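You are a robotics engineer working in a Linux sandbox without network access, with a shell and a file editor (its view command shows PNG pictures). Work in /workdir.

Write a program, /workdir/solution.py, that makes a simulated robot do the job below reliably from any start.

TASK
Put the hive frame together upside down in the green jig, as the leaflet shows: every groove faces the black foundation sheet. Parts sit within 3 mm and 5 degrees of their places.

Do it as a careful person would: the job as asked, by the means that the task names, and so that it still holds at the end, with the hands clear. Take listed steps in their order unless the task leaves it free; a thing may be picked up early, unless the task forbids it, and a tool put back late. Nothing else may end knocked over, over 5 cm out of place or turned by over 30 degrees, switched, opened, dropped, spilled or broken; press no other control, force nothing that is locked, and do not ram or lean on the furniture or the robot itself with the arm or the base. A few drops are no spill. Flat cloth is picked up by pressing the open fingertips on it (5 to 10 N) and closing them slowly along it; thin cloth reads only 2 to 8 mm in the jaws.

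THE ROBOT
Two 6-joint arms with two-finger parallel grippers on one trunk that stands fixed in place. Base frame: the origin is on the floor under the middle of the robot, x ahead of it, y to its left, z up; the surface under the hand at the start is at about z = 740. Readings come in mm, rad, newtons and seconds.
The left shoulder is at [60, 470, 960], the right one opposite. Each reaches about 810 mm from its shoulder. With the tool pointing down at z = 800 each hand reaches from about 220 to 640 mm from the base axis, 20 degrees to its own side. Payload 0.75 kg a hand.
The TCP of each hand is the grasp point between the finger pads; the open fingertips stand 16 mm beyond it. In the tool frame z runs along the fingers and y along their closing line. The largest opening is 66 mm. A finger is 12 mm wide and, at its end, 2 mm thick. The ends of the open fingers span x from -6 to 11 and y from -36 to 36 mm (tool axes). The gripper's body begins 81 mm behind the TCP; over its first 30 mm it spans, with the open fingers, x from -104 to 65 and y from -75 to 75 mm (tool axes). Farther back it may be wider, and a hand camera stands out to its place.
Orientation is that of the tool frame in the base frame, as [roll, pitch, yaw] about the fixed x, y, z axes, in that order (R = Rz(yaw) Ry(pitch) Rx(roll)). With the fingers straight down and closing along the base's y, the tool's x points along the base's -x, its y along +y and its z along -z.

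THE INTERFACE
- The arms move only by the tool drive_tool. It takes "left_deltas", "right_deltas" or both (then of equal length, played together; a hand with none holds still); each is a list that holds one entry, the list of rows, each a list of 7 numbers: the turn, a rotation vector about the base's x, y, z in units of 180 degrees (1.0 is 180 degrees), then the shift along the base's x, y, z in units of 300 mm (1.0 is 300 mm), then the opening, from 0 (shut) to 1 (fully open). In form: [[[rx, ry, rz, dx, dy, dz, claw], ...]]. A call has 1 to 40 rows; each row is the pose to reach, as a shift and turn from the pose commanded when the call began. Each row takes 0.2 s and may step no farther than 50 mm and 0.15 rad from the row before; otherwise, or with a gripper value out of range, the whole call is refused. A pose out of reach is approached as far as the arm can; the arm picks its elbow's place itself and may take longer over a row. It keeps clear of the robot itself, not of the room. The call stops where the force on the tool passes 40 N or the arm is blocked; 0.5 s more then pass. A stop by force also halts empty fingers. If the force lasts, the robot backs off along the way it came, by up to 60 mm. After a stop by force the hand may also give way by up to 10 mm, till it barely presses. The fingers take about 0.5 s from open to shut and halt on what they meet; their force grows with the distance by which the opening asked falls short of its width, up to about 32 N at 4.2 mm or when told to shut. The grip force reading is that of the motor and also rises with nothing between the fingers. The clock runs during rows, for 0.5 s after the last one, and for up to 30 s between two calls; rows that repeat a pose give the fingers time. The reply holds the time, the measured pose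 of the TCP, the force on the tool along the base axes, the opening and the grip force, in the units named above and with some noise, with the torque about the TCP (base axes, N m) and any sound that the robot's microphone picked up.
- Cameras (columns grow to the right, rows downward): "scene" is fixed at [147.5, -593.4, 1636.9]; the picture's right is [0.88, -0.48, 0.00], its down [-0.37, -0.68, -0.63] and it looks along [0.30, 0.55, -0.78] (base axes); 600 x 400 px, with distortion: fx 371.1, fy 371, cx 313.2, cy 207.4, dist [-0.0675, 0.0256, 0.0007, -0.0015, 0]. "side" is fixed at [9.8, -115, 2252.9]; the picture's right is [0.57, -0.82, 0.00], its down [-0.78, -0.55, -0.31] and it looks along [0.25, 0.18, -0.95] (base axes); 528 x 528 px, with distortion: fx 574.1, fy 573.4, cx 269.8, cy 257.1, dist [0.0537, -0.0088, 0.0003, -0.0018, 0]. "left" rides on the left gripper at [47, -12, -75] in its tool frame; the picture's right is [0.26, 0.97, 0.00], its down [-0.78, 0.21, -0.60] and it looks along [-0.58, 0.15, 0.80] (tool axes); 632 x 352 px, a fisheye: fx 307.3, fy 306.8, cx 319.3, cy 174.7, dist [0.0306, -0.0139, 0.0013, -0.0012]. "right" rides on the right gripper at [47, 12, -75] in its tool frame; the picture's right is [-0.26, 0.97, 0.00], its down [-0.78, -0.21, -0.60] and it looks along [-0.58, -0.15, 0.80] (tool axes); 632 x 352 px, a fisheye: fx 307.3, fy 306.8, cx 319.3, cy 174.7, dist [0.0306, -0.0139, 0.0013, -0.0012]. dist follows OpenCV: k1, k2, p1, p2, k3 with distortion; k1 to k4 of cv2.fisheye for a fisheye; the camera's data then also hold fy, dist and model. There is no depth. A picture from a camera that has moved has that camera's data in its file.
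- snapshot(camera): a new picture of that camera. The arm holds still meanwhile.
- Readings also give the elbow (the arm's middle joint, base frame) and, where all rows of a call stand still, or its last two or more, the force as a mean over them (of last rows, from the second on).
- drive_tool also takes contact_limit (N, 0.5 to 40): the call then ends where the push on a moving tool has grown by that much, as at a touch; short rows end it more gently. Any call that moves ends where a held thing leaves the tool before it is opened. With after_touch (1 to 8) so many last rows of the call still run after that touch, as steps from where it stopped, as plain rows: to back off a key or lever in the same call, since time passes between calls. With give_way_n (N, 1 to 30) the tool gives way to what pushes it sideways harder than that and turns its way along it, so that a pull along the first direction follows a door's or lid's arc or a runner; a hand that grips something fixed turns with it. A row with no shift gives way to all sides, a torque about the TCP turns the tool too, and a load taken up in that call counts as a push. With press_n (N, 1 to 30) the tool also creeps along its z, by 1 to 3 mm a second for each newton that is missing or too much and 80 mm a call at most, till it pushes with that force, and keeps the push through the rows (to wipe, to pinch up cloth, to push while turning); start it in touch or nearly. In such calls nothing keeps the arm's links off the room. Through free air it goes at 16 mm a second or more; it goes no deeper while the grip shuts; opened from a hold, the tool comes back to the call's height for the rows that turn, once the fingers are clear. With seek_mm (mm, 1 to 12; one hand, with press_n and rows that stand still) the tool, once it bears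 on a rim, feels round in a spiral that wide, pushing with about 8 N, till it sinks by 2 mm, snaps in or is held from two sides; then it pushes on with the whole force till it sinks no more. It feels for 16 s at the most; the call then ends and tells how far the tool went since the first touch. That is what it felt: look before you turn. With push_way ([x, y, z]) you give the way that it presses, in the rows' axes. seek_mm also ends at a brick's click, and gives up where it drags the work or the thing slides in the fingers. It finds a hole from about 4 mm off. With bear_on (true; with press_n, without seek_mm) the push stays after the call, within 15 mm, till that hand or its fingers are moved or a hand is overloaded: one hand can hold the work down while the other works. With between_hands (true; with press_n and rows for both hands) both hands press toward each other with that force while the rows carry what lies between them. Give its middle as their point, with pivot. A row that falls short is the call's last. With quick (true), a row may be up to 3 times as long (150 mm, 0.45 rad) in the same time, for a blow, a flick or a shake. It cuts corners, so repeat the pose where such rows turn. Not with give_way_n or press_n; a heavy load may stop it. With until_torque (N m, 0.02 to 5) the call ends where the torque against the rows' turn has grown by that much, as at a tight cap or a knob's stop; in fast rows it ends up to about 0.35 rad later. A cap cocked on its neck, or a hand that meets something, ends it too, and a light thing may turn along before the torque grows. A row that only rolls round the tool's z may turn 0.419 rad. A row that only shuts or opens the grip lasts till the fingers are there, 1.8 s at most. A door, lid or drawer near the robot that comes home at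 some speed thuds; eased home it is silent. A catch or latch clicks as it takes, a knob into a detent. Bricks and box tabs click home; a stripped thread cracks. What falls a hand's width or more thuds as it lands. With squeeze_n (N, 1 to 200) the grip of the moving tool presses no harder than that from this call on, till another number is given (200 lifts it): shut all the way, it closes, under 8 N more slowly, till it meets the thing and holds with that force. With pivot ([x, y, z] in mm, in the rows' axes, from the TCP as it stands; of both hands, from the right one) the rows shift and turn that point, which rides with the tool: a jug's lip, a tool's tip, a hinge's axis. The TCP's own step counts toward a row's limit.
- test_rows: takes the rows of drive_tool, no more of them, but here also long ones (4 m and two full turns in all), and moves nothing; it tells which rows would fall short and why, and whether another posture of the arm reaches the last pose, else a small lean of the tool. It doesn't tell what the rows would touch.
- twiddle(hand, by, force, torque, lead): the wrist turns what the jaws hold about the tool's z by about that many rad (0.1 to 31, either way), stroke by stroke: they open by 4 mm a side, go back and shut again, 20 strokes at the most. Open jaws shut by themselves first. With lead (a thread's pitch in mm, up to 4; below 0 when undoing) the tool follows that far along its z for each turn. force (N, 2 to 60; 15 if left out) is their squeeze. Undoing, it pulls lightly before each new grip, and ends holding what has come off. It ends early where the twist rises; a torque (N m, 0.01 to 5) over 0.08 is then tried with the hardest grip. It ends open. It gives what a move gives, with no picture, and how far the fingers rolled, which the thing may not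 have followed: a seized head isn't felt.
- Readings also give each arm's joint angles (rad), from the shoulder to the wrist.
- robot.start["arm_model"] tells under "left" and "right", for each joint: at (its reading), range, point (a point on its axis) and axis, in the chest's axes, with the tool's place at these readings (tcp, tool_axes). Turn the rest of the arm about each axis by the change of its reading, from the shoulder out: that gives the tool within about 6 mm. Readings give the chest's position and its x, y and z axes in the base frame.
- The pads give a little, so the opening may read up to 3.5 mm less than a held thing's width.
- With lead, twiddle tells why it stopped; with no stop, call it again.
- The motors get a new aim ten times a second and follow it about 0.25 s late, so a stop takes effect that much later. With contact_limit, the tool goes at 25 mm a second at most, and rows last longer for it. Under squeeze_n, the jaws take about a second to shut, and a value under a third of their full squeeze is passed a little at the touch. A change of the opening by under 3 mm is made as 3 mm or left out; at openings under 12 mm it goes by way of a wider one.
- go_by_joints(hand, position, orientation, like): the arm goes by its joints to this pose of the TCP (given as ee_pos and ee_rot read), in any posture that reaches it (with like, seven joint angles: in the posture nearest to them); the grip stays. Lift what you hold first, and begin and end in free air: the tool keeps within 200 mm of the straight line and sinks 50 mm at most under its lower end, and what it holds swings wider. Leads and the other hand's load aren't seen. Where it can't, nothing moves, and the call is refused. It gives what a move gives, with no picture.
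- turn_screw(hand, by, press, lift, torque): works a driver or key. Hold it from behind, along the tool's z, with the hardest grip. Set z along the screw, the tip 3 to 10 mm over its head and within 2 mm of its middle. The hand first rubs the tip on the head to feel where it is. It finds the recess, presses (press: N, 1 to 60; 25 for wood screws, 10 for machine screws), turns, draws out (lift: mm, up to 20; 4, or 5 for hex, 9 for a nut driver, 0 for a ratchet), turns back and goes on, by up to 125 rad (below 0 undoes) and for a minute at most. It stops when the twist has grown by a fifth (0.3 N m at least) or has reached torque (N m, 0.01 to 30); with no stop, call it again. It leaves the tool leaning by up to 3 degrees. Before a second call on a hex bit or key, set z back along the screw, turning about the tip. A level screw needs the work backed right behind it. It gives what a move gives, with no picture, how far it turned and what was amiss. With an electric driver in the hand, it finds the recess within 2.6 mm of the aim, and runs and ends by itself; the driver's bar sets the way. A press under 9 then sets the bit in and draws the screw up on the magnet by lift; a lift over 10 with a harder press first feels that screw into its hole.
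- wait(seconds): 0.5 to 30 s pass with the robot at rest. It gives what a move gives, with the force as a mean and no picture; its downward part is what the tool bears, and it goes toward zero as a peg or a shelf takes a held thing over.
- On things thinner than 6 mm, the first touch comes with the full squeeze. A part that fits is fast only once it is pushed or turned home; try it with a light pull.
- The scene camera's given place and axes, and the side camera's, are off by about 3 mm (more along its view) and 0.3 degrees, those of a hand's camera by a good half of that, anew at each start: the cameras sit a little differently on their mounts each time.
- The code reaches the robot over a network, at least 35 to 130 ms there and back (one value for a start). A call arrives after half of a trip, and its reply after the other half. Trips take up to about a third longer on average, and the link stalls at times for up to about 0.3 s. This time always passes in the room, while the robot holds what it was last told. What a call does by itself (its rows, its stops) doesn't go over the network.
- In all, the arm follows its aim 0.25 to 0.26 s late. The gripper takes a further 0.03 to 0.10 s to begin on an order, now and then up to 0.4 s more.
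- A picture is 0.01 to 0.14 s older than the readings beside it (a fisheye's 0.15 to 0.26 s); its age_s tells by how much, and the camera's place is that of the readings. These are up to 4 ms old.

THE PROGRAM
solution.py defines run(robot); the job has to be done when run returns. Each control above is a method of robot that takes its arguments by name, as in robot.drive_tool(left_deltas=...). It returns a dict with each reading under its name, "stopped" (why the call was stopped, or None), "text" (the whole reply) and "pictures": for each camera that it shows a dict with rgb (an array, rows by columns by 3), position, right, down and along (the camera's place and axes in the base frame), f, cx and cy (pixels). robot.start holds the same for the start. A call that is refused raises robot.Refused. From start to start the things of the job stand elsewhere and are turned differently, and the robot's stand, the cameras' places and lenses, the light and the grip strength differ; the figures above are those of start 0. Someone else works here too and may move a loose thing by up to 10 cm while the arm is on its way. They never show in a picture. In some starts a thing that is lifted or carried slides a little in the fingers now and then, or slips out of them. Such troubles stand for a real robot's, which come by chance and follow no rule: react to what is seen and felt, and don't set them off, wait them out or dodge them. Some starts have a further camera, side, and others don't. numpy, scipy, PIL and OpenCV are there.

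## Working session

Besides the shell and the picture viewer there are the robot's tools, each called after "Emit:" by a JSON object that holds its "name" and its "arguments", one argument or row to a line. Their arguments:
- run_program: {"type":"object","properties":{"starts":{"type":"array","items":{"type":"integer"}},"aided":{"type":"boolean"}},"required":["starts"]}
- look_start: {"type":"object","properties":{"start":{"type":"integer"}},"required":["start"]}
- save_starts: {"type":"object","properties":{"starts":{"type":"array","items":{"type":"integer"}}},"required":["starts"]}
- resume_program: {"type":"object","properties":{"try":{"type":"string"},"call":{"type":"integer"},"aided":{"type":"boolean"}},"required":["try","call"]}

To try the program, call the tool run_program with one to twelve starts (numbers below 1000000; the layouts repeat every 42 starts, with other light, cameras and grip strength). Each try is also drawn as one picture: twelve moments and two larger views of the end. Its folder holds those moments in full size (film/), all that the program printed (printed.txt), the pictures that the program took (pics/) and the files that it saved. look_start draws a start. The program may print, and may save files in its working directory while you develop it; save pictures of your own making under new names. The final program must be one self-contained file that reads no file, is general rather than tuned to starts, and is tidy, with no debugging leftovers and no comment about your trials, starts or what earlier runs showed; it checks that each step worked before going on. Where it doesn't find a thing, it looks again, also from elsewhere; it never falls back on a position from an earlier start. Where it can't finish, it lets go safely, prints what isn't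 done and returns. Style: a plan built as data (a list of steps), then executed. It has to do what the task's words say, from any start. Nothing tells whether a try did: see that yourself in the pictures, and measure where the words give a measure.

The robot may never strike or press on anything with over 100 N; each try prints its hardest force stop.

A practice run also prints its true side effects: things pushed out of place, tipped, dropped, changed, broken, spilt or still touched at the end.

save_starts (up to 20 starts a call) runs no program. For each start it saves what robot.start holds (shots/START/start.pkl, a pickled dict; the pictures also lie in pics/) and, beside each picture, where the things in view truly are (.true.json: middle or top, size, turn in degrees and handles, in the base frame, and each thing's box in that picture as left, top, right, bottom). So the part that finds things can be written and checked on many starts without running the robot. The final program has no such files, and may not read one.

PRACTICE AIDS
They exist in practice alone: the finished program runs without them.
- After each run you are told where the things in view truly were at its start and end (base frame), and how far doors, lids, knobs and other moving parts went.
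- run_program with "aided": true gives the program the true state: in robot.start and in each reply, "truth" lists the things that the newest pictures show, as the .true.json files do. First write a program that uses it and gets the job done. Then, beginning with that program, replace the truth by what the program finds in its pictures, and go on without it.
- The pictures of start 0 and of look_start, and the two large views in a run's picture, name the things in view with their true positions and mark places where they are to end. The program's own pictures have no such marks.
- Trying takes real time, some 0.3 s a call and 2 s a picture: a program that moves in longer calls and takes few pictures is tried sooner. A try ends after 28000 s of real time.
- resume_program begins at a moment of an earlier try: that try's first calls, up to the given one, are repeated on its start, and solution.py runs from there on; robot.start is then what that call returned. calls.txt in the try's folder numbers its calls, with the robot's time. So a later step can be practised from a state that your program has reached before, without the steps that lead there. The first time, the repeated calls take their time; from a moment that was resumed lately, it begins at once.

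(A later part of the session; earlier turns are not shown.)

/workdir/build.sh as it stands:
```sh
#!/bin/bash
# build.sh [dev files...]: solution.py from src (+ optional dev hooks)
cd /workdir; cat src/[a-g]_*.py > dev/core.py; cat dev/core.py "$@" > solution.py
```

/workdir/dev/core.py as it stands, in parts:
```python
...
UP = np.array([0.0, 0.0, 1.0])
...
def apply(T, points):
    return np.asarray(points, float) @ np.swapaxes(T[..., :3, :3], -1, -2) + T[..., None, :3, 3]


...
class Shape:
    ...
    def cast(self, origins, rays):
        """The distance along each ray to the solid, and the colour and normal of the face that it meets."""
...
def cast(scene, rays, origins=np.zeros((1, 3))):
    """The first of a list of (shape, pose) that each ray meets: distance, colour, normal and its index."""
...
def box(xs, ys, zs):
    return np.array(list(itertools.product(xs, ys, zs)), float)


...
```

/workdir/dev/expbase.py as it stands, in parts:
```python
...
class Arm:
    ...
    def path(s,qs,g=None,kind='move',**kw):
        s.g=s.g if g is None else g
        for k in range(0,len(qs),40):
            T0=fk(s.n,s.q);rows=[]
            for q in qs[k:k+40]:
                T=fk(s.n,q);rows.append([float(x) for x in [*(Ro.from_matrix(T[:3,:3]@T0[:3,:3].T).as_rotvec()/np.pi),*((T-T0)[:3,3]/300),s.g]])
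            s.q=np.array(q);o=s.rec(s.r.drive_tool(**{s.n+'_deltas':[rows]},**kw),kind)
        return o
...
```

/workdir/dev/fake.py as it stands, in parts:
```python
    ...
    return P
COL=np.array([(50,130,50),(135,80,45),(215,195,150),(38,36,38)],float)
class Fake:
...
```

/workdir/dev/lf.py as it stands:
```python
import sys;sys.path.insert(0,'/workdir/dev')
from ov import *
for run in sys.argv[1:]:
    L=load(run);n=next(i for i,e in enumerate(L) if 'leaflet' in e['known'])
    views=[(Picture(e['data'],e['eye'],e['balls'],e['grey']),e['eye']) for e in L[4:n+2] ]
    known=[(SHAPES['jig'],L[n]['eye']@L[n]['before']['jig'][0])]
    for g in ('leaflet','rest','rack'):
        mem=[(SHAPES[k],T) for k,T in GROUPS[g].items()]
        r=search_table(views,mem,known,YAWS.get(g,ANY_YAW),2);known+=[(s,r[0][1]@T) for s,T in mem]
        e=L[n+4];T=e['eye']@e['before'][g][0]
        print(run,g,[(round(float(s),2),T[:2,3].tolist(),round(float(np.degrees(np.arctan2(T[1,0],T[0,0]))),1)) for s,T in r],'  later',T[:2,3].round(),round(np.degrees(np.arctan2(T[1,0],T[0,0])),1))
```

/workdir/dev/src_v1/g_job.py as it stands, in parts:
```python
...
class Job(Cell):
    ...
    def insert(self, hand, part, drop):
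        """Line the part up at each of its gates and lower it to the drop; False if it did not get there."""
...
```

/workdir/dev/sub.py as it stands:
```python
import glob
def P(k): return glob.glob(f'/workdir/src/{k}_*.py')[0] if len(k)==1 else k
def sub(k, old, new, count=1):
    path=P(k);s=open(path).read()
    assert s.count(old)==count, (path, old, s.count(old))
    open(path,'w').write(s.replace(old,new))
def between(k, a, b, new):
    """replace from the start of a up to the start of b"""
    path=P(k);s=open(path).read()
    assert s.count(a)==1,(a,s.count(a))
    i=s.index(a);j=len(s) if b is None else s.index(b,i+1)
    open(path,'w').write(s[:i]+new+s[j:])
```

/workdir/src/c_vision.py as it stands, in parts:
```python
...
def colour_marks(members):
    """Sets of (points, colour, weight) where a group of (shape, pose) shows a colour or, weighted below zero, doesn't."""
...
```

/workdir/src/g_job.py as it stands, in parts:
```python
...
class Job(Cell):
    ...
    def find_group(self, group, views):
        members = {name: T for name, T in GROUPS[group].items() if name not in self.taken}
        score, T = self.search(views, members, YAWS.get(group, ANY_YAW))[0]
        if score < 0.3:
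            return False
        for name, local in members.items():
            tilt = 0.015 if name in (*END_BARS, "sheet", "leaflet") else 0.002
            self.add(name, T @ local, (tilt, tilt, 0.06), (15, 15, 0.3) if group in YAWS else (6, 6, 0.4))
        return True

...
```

```bash
cd /workdir; sed -i 's/e=L\[n+4\]/e=L[min(n+4,len(L)-1)]/' dev/lf.py; python3 - <<'EOF'
import sys;sys.path.insert(0,'dev')
from sub import *
between('c','def colour_marks(','def search_table','''def colour_marks(members):
    """Sets of (points, colour, weight) where a group of (shape, pose) shows a colour or, weighted below zero, doesn't."""
    tall = [(shape, T) for shape, T in members if np.ptp(apply(T, shape.grid(1e3))[:, Z]) > 100]
    marks = [(apply(T, 0.8 * shape.grid(16) + 0.2 * shape.middle), shape.colours[0], 1 / len(tall)) for shape, T in tall]
    if len(members) == len(tall):
        (shape, T), = members
        grid, size = shape.grid(16) - shape.middle, shape.high - shape.low
        rim = grid[(np.abs(grid) > size / 2 - 1)[:, size > 20].any(1)]
        return marks + [(apply(T, rim * (1 + 30 * (size > 20) / size) + shape.middle), shape.colours[0], -1.0)]
    corners = np.vstack([apply(T, shape.grid(1e3)) for shape, T in members])
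    low, high = corners.min(0) - 15, corners.max(0) + 15
    step = max(5.0, np.sqrt((high - low)[:2].prod() / 900))
    above = box(np.arange(low[X], high[X], step), np.arange(low[Y], high[Y], step), (500,))
    depth, colour, _, _ = cast(members, np.tile(-UP, (len(above), 1)), above)
    level = min(20.0, corners[:, Z].max()) * 0.7
    for c in set(colour) - {-1}:
        marks += [(above[colour == c] - np.outer(depth[colour == c], UP), c, 1.0),
                  (above[colour != c] * [1, 1, 0] + level * UP, c, -1.0)]
    return marks


''')
EOF
./build.sh dev/hooks.py; python3 dev/lf.py 15_0 15_5 15_7
```

```text
15_0 leaflet [(0.68, [710.0, 20.0], -80.0), (0.56, [705.0, 110.0], -82.5)]   later [708.  33.] -83.3
15_0 rest [(0.51, [490.0, -325.0], -100.0), (0.37, [480.0, -375.0], 75.0)]   later [ 489. -327.] -101.9
15_0 rack [(0.4, [555.0, 240.0], -105.0), (0.31, [500.0, 255.0], 75.0)]   later [555. 240.] -105.0
15_5 leaflet [(0.68, [695.0, -100.0], -90.0), (0.62, [695.0, -55.0], -97.5)]   later [ 795. -140.] -90.0
15_5 rest [(0.48, [470.0, -290.0], -90.0), (0.38, [475.0, -245.0], -95.0)]   later [ 472. -291.] -92.1
15_5 rack [(0.38, [480.0, 230.0], -60.0), (0.32, [755.0, -500.0], -75.0)]   later [480. 235.] -60.0
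15_7 leaflet [(0.66, [675.0, 90.0], -80.0), (0.57, [670.0, 175.0], -82.5)]   later [676.  97.] -81.9
15_7 rest [(0.51, [535.0, -255.0], -75.0), (0.36, [550.0, -300.0], 105.0)]   later [ 539. -259.] -74.9
15_7 rack [(0.39, [525.0, 360.0], -100.0), (0.28, [725.0, -605.0], 0.0)]   later [525. 360.] -100.0
```

```bash
cd /workdir; python3 - <<'EOF'
import sys;sys.path.insert(0,'dev')
from sub import *
between('c','def colour_marks(','def search_table','''def colour_marks(members):
    """Sets of (points, colour, weight) where a group of (shape, pose) shows a colour or, weighted below zero, doesn't."""
    marks, flat = [], []
    for shape, T in members:
        grid, size = shape.grid(12) - shape.middle, shape.high - shape.low
        if np.ptp(apply(T, grid)[:, Z]) < 100:
            flat.append((shape, T))
            continue
        rim = grid[(np.abs(grid) > size / 2 - 1)[:, size > 20].any(1)]
        marks += [(apply(T, 0.8 * grid + shape.middle), shape.colours[0], 0.6),
                  (apply(T, rim * (1 + 40 * (size > 20) / size) + shape.middle), shape.colours[0], -0.4)]
    if flat:
        corners = np.vstack([apply(T, shape.grid(1e3)) for shape, T in flat])
        low, high = corners.min(0) - 15, corners.max(0) + 15
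        step = max(5.0, np.sqrt((high - low)[:2].prod() / 900))
        above = box(np.arange(low[X], high[X], step), np.arange(low[Y], high[Y], step), (500,))
        depth, colour, _, _ = cast(flat, np.tile(-UP, (len(above), 1)), above)
        level = min(20.0, corners[:, Z].max()) * 0.7
        for c in set(colour) - {-1}:
            marks += [(above[colour == c] - np.outer(depth[colour == c], UP), c, 1.0),
                      (above[colour != c] * [1, 1, 0] + level * UP, c, -1.0)]
    return marks


''')
EOF
./build.sh dev/hooks.py; python3 dev/lf.py 15_0 15_5 15_7
```

```text
15_0 leaflet [(0.7, [705.0, 45.0], -85.0), (0.67, [750.0, 15.0], -67.5)]   later [708.  33.] -83.3
15_0 rest [(0.51, [490.0, -325.0], -100.0), (0.37, [480.0, -375.0], 75.0)]   later [ 489. -327.] -101.9
15_0 rack [(0.49, [560.0, 240.0], -105.0), (0.29, [500.0, 255.0], 75.0)]   later [555. 240.] -105.0
15_5 leaflet [(0.72, [695.0, -90.0], -90.0), (0.65, [695.0, -45.0], -97.5)]   later [ 795. -140.] -90.0
15_5 rest [(0.48, [470.0, -290.0], -90.0), (0.38, [475.0, -245.0], -95.0)]   later [ 472. -291.] -92.1
15_5 rack [(0.51, [480.0, 235.0], -60.0), (0.29, [430.0, 205.0], 120.0)]   later [480. 235.] -60.0
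15_7 leaflet [(0.69, [700.0, 90.0], -72.5), (0.65, [700.0, 135.0], -72.5)]   later [676.  97.] -81.9
15_7 rest [(0.51, [535.0, -255.0], -75.0), (0.36, [550.0, -300.0], 105.0)]   later [ 539. -259.] -74.9
15_7 rack [(0.47, [525.0, 360.0], -100.0), (0.24, [535.0, 405.0], -95.0)]   later [525. 360.] -100.0
```

```bash
cd /workdir; python3 - <<'EOF'
import sys;sys.path.insert(0,'dev')
from sub import *
between('c','        rim = grid[(np.abs','    if flat:','''        rim = grid[(np.abs(grid) > size / 2 - 1)[:, size > 20].any(1)]
        marks += [(apply(T, rim * (1 + side * (size > 20) / size) + shape.middle), shape.colours[0], weight)
                  for side, weight in ((-20, 0.6), (28, -0.5))]
''')
EOF
./build.sh dev/hooks.py; python3 dev/lf.py 15_0 15_5 15_7
```

```text
15_0 leaflet [(0.83, [705.0, 35.0], -85.0), (0.47, [710.0, -10.0], -85.0)]   later [708.  33.] -83.3
15_0 rest [(0.51, [490.0, -325.0], -100.0), (0.37, [480.0, -375.0], 75.0)]   later [ 489. -327.] -101.9
15_0 rack [(0.42, [560.0, 240.0], -105.0), (0.24, [505.0, 260.0], 70.0)]   later [555. 240.] -105.0
15_5 leaflet [(0.77, [705.0, -100.0], -90.0), (0.46, [700.0, -185.0], -90.0)]   later [ 795. -140.] -90.0
15_5 rest [(0.48, [470.0, -290.0], -90.0), (0.38, [475.0, -245.0], -95.0)]   later [ 472. -291.] -92.1
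15_5 rack [(0.42, [485.0, 230.0], -60.0), (0.25, [430.0, 210.0], 120.0)]   later [480. 235.] -60.0
15_7 leaflet [(0.81, [675.0, 100.0], -82.5), (0.48, [685.0, 20.0], -82.5)]   later [676.  97.] -81.9
15_7 rest [(0.51, [535.0, -255.0], -75.0), (0.36, [550.0, -300.0], 105.0)]   later [ 539. -259.] -74.9
15_7 rack [(0.37, [525.0, 360.0], -95.0), (0.21, [540.0, 310.0], -35.0)]   later [525. 360.] -100.0
```

```bash
cd /workdir; sed -i 's/if score < 0.3:/if score < 0.27:/' src/g_job.py; sed -i 's/^COL=np.array(\[(50,130,50),(135,80,45),(215,195,150),(38,36,38)\]/COL=np.array([(50,130,50),(135,80,45),(215,195,150),(38,36,38),(235,230,225)]/' dev/fake.py; ./build.sh dev/hooks.py; export OMP_NUM_THREADS=1; (timeout 560 python3 dev/fake.py 5 > view/f5.txt 2>&1 &) ; timeout 560 python3 dev/fake.py 7 > view/f7.txt 2>&1; sleep 20; for f in view/f5.txt view/f7.txt; do grep -vE "#|^END|-> None|watch|inspect|find_group|creep" $f | sed -E 's/ +/ /g' | cut -c1-170; done
```

```text
=== start 5
[ 41.8 c22] locate top bar
[ 45.2 c24] choose_grasp top bar
[ 45.2 c24] choose_grasp -> (right, G(p=[35. -0. 18.] z=[-0.6 0. -0.8] x=[-0.8 0. 0.6] w=27.0 c=0.35)) (1.8s cpu)
[ 45.2 c24] close_in right top bar G(p=[35. -0. 18.] z=[-0.6 0. -0.8] x=[-0.8 0. 0.6] w=27.0 c=0.35)
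[ 70.0 c35] grip right top bar 27.0
 grip right top bar: off 0.5 mm, tilt 0.1
[ 71.4 c36] grip -> True (0.0s cpu)
[ 73.6 c38] choose_hand_over right top bar 2.4
[ 73.6 c38] put right top bar Way(c=2.41 s=1 roll=-0.09 drop=26)
[ 95.2 c48] lower right top bar Way(c=2.46 s=0 roll=-0.09 drop=26)
 !! top bar in jig -1.0
[ 115.6 c63] height top bar
[ 115.6 c63] height -> 26.6 (0.0s cpu)
[ 115.6 c63] lower -> True (3.8s cpu)
[ 115.6 c63] height top bar
[ 115.6 c63] height -> 26.6 (0.0s cpu)
[ 115.6 c63] let_go right 27.0
 let go top bar at [-0.1 0.8 36.1] drop 26.7 tilt 4.8
[ 134.0 c72] seated? top bar True [-0.8 -0.2 -0.2] 3.9 deg
[ 134.0 c72] locate end bar A
[ 138.4 c74] choose_grasp end bar A
[ 138.4 c74] choose_grasp -> (left, G(p=[ -1. -0. 108.] z=[ 0.6 0. -0.8] x=[0.8 0. 0.6] w=9.6 c=0.03)) (0.5s cpu)
[ 138.4 c74] close_in left end bar A G(p=[ -1. -0. 108.] z=[ 0.6 0. -0.8] x=[0.8 0. 0.6] w=9.6 c=0.03)
[ 163.8 c86] grip left end bar A 9.6
 grip left end bar A: off -0.4 mm, tilt 0.4
[ 165.2 c87] grip -> True (0.0s cpu)
[ 167.6 c89] choose_hand_over left end bar A 0.1
[ 167.6 c89] put left end bar A Way(c=0.11 s=0 roll=0.00 drop=0)
[ 196.8 c101] lower left end bar A Way(c=0.09 s=0 roll=0.00 drop=0)
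 !! end bar A in top bar -0.9
[ 233.2 c126] height end bar A
[ 233.2 c126] height -> -0.3 (0.0s cpu)
[ 233.2 c126] lower -> True (6.0s cpu)
[ 233.2 c126] height end bar A
[ 233.2 c126] height -> -0.3 (0.0s cpu)
[ 233.2 c126] let_go left 9.6
 let go end bar A at [98.3 0.3 79. ] drop -0.5 tilt 0.2
[ 239.4 c131] seated? end bar A True [-0.1 0.5 0. ] 0.5 deg
[ 239.4 c131] locate end bar B
[ 244.0 c134] choose_grasp end bar B
[ 244.0 c134] choose_grasp -> (left, G(p=[-0. -2. 80.] z=[ 0. 1. -0.2] x=[ 0. -0.2 -1. ] w=28.4 c=0.00)) (0.9s cpu)
[ 244.0 c134] close_in left end bar B G(p=[-0. -2. 80.] z=[ 0. 1. -0.2] x=[ 0. -0.2 -1. ] w=28.4 c=0.00)
[ 271.8 c147] grip left end bar B 28.4
 grip left end bar B: off -0.2 mm, tilt 0.4
[ 273.2 c148] grip -> True (0.0s cpu)
[ 275.6 c150] choose_hand_over left end bar B inf
[ 275.6 c150] choose_hand_over -> (G(p=[ -0. 2. 140.] z=[ 0. -1. -0.2] x=[ 0. -0.2 1. ] w=28.4 c=0.15), T[328.6 5.6 859.2]) (0.3s cpu)
[ 275.6 c150] hand_over left end bar B G(p=[ -0. 2. 140.] z=[ 0. -1. -0.2] x=[ 0. -0.2 1. ] w=28.4 c=0.15) T[328.6 5.6 859.2]
[ 292.6 c155] close_in right end bar B G(p=[ -0. 2. 140.] z=[ 0. -1. -0.2] x=[ 0. -0.2 1. ] w=28.4 c=0.15)
[ 314.4 c167] grip right end bar B 28.4
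 grip right end bar B: off 0.9 mm, tilt 0.1
[ 315.8 c168] grip -> True (0.0s cpu)
[ 315.8 c168] let_go left 28.4
[ 319.6 c170] choose_hand_over right end bar B 0.0
[ 319.6 c170] put right end bar B Way(c=0.00 s=0 roll=0.00 drop=0)
[ 336.4 c179] lower right end bar B Way(c=0.00 s=0 roll=0.00 drop=0)
[ 362.6 c198] height end bar B
[ 362.6 c198] height -> 0.2 (0.0s cpu)
[ 362.6 c198] lower -> True (3.8s cpu)
[ 362.6 c198] height end bar B
[ 362.6 c198] height -> 0.2 (0.0s cpu)
[ 362.6 c198] let_go right 28.4
 let go end bar B at [-97.6 -0.2 79.7] drop 0.2 tilt 0.2
[ 375.2 c207] seated? end bar B True [0.2 0.2 0.1] 0.2 deg
[ 375.2 c207] locate sheet
[ 380.4 c209] choose_grasp sheet
[ 380.4 c209] choose_grasp -> (left, G(p=[-90. -0. 129.] z=[ 1. 0. -0.2] x=[0.2 0. 1. ] w=3.0 c=1.26)) (2.5s cpu)
[ 380.4 c209] close_in left sheet G(p=[-90. -0. 129.] z=[ 1. 0. -0.2] x=[0.2 0. 1. ] w=3.0 c=1.26)
[ 403.2 c221] grip left sheet 3.0
 grip left sheet: off 0.1 mm, tilt 0.3
[ 404.6 c222] grip -> True (0.0s cpu)
[ 407.0 c224] choose_hand_over left sheet 1.5
[ 407.0 c224] put left sheet Way(c=1.53 s=3 roll=0.00 drop=36)
[ 437.0 c236] lower left sheet Way(c=1.53 s=0 roll=0.00 drop=36)
[ 498.6 c271] height sheet
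[ 498.6 c271] height -> 35.4 (0.0s cpu)
[ 498.6 c271] lower -> True (7.6s cpu)
[ 498.6 c271] height sheet
[ 498.6 c271] height -> 35.4 (0.0s cpu)
[ 498.6 c271] let_go left 3.0
 let go sheet at [ 0.2 0.4 118. ] drop 35.0 tilt 0.2
[ 514.4 c279] seated? sheet True [-0.3 0.3 0. ] 0.2 deg
[ 514.4 c279] locate bottom bar
[ 518.4 c281] choose_grasp bottom bar
[ 518.4 c281] choose_grasp -> (right, G(p=[36. -0. 10.] z=[-0.8 0. -0.6] x=[ 0.6 0. -0.8] w=25.2 c=0.28)) (1.5s cpu)
[ 518.4 c281] close_in right bottom bar G(p=[36. -0. 10.] z=[-0.8 0. -0.6] x=[ 0.6 0. -0.8] w=25.2 c=0.28)
[ 539.6 c292] grip right bottom bar 25.2
 grip right bottom bar: off 0.1 mm, tilt 0.1
[ 541.0 c293] grip -> True (0.0s cpu)
[ 543.2 c295] choose_hand_over right bottom bar 0.9
[ 543.2 c295] put right bottom bar Way(c=0.94 s=1 roll=-0.09 drop=0)
[ 543.2 c295] park left
[ 567.4 c305] lower right bottom bar Way(c=0.93 s=0 roll=-0.09 drop=0)
 !! bottom bar in end bar B -0.9
[ 590.8 c323] height bottom bar
[ 590.8 c323] height -> 0.0 (0.0s cpu)
[ 590.8 c323] lower -> True (6.8s cpu)
[ 590.8 c323] height bottom bar
[ 590.8 c323] height -> 0.0 (0.0s cpu)
[ 590.8 c323] let_go right 25.2
 let go bottom bar at [ 0.4 0.7 154.3] drop 0.0 tilt 5.2
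[ 602.0 c331] seated? bottom bar True [-0.9 0.1 0.1] 1.8 deg
[ 602.0 c331] park left
[ 606.6 c332] park right
The frame is together.
start 5: sim 610s pics 94 calls 237 cpu 139s
=== start 7
[ 27.0 c22] locate top bar
[ 29.8 c24] choose_grasp top bar
[ 29.8 c24] choose_grasp -> (right, G(p=[36. -0. 17.] z=[-0.8 0. -0.6] x=[-0.6 0. 0.8] w=27.0 c=0.35)) (4.4s cpu)
[ 29.8 c24] close_in right top bar G(p=[36. -0. 17.] z=[-0.8 0. -0.6] x=[-0.6 0. 0.8] w=27.0 c=0.35)
[ 50.2 c36] grip right top bar 27.0
 grip right top bar: off -0.4 mm, tilt 0.6
[ 51.6 c37] grip -> True (0.0s cpu)
[ 53.8 c39] choose_hand_over right top bar inf
[ 53.8 c39] choose_hand_over -> (G(p=[-33. -0. 20.] z=[ 0.3 0. -0.9] x=[-0.9 0. -0.3] w=27.0 c=0.59), T[427.7 29.5 917.8]) (3.4s cpu)
[ 53.8 c39] hand_over right top bar G(p=[-33. -0. 20.] z=[ 0.3 0. -0.9] x=[-0.9 0. -0.3] w=27.0 c=0.59) T[427.7 29.5 917.8]
[ 62.0 c43] close_in left top bar G(p=[-33. -0. 20.] z=[ 0.3 0. -0.9] x=[-0.9 0. -0.3] w=27.0 c=0.59)
[ 86.6 c55] grip left top bar 27.0
 grip left top bar: off -0.3 mm, tilt 0.5
[ 88.0 c56] grip -> True (0.0s cpu)
[ 88.0 c56] let_go right 27.0
[ 91.8 c58] choose_hand_over left top bar 0.2
[ 91.8 c58] put left top bar Way(c=0.24 s=1 roll=0.00 drop=6)
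[ 109.8 c69] lower left top bar Way(c=0.24 s=0 roll=0.00 drop=6)
[ 142.6 c91] height top bar
[ 142.6 c91] height -> 6.4 (0.0s cpu)
[ 142.6 c91] lower -> True (4.0s cpu)
[ 142.6 c91] height top bar
[ 142.6 c91] height -> 6.4 (0.0s cpu)
[ 142.6 c91] let_go left 27.0
 let go top bar at [ 0.2 0.3 15.8] drop 6.4 tilt 0.1
[ 156.2 c100] seated? top bar True [-0.3 0.1 -0.2] 0.3 deg
[ 156.2 c100] locate end bar A
[ 163.2 c103] choose_grasp end bar A
[ 163.2 c103] choose_grasp -> (left, G(p=[-2. -0. 75.] z=[ 0.9 0. -0.5] x=[-0.5 0. -0.9] w=9.6 c=0.00)) (0.6s cpu)
[ 163.2 c103] close_in left end bar A G(p=[-2. -0. 75.] z=[ 0.9 0. -0.5] x=[-0.5 0. -0.9] w=9.6 c=0.00)
[ 184.2 c114] grip left end bar A 9.6
 grip left end bar A: off -0.3 mm, tilt 0.3
[ 185.6 c115] grip -> True (0.0s cpu)
[ 188.0 c117] choose_hand_over left end bar A 0.0
[ 188.0 c117] put left end bar A Way(c=0.00 s=0 roll=0.00 drop=0)
[ 213.0 c128] lower left end bar A Way(c=0.00 s=0 roll=0.00 drop=0)
[ 243.2 c148] height end bar A
[ 243.2 c148] height -> 0.7 (0.0s cpu)
[ 243.2 c148] lower -> True (4.4s cpu)
[ 243.2 c148] height end bar A
[ 243.2 c148] height -> 0.7 (0.0s cpu)
[ 243.2 c148] let_go left 9.6
 let go end bar A at [98. 0.5 80.2] drop 0.7 tilt 0.1
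[ 254.2 c155] seated? end bar A True [-0.4 0.3 0. ] 0.4 deg
[ 254.2 c155] locate end bar B
[ 261.2 c158] choose_grasp end bar B
[ 261.2 c158] choose_grasp -> (left, G(p=[ 2. -0. 107.] z=[-0.8 0. -0.6] x=[ 0.6 0. -0.8] w=9.6 c=0.03)) (0.6s cpu)
[ 261.2 c158] close_in left end bar B G(p=[ 2. -0. 107.] z=[-0.8 0. -0.6] x=[ 0.6 0. -0.8] w=9.6 c=0.03)
[ 261.2 c158] park right
[ 288.0 c170] grip left end bar B 9.6
 grip left end bar B: off -0.2 mm, tilt 0.6
[ 289.4 c171] grip -> True (0.0s cpu)
 !! end bar B in rack -1.6
[ 291.8 c173] choose_hand_over left end bar B 0.4
[ 291.8 c173] put left end bar B Way(c=0.40 s=0 roll=0.00 drop=0)
[ 308.6 c179] lower left end bar B Way(c=0.39 s=0 roll=0.00 drop=0)
[ 338.2 c199] height end bar B
[ 338.2 c199] height -> 0.5 (0.0s cpu)
[ 338.2 c199] lower -> True (5.9s cpu)
[ 338.2 c199] height end bar B
[ 338.2 c199] height -> 0.5 (0.0s cpu)
[ 338.2 c199] let_go left 9.6
 let go end bar B at [-97.9 0.8 80.1] drop 0.6 tilt 0.1
[ 351.8 c208] seated? end bar B True [-0.2 0. 0. ] 0.1 deg
[ 351.8 c208] locate sheet
[ 359.2 c211] choose_grasp sheet
[ 359.2 c211] choose_grasp -> (left, G(p=[-28. -0. 133.] z=[ 0.8 0. -0.6] x=[0.6 0. 0.8] w=3.0 c=0.57)) (3.7s cpu)
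[ 359.2 c211] close_in left sheet G(p=[-28. -0. 133.] z=[ 0.8 0. -0.6] x=[0.6 0. 0.8] w=3.0 c=0.57)
[ 379.4 c222] grip left sheet 3.0
 grip left sheet: off -0.3 mm, tilt 0.3
[ 380.8 c223] grip -> True (0.0s cpu)
[ 383.2 c225] choose_hand_over left sheet 0.2
[ 383.2 c225] put left sheet Way(c=0.19 s=3 roll=0.00 drop=0)
[ 383.2 c225] park right
[ 410.2 c236] lower left sheet Way(c=0.17 s=0 roll=0.00 drop=0)
[ 474.0 c272] height sheet
[ 474.0 c272] height -> 0.9 (0.0s cpu)
[ 474.0 c272] lower -> True (7.6s cpu)
[ 474.0 c272] height sheet
[ 474.0 c272] height -> 0.9 (0.0s cpu)
[ 474.0 c272] let_go left 3.0
 let go sheet at [-0.1 0.8 83.7] drop 0.7 tilt 0.0
[ 484.0 c279] seated? sheet True [ 0.2 -0. 0.4] 0.1 deg
[ 484.0 c279] locate bottom bar
[ 487.2 c281] choose_grasp bottom bar
[ 487.2 c281] choose_grasp -> (right, G(p=[35. -0. 11.] z=[-0.6 0. -0.8] x=[-0.8 0. 0.6] w=25.2 c=0.28)) (1.7s cpu)
[ 487.2 c281] close_in right bottom bar G(p=[35. -0. 11.] z=[-0.6 0. -0.8] x=[-0.8 0. 0.6] w=25.2 c=0.28)
[ 506.8 c293] grip right bottom bar 25.2
 grip right bottom bar: off -0.5 mm, tilt 0.3
[ 508.2 c294] grip -> True (0.0s cpu)
[ 510.4 c296] choose_hand_over right bottom bar inf
[ 510.4 c296] choose_hand_over -> (G(p=[-32. -0. 6.] z=[ 0.8 0. -0.6] x=[0.6 0. 0.8] w=25.2 c=0.13), T[417.3 50.2 904.8]) (0.9s cpu)
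[ 510.4 c296] hand_over right bottom bar G(p=[-32. -0. 6.] z=[ 0.8 0. -0.6] x=[0.6 0. 0.8] w=25.2 c=0.13) T[417.3 50.2 904.8]
[ 522.6 c301] close_in left bottom bar G(p=[-32. -0. 6.] z=[ 0.8 0. -0.6] x=[0.6 0. 0.8] w=25.2 c=0.13)
[ 544.0 c312] grip left bottom bar 25.2
 grip left bottom bar: off -0.0 mm, tilt 0.2
[ 545.4 c313] grip -> True (0.0s cpu)
[ 545.4 c313] let_go right 25.2
[ 549.2 c315] choose_hand_over left bottom bar 0.0
[ 549.2 c315] put left bottom bar Way(c=0.00 s=1 roll=0.00 drop=0)
[ 549.2 c315] park right
[ 573.8 c325] lower left bottom bar Way(c=0.00 s=0 roll=0.00 drop=0)
[ 593.4 c339] height bottom bar
[ 593.4 c339] height -> 0.1 (0.0s cpu)
[ 593.4 c339] lower -> True (6.8s cpu)
[ 593.4 c339] height bottom bar
[ 593.4 c339] height -> 0.1 (0.0s cpu)
[ 593.4 c339] let_go left 25.2
 let go bottom bar at [ -0. 0.5 154.5] drop 0.2 tilt 0.5
[ 607.6 c348] seated? bottom bar True [ 0.2 -0.2 -0.1] 0.3 deg
[ 607.6 c348] park left
[ 612.8 c349] park right
The frame is together.
start 7: sim 621s pics 97 calls 251 cpu 144s
```

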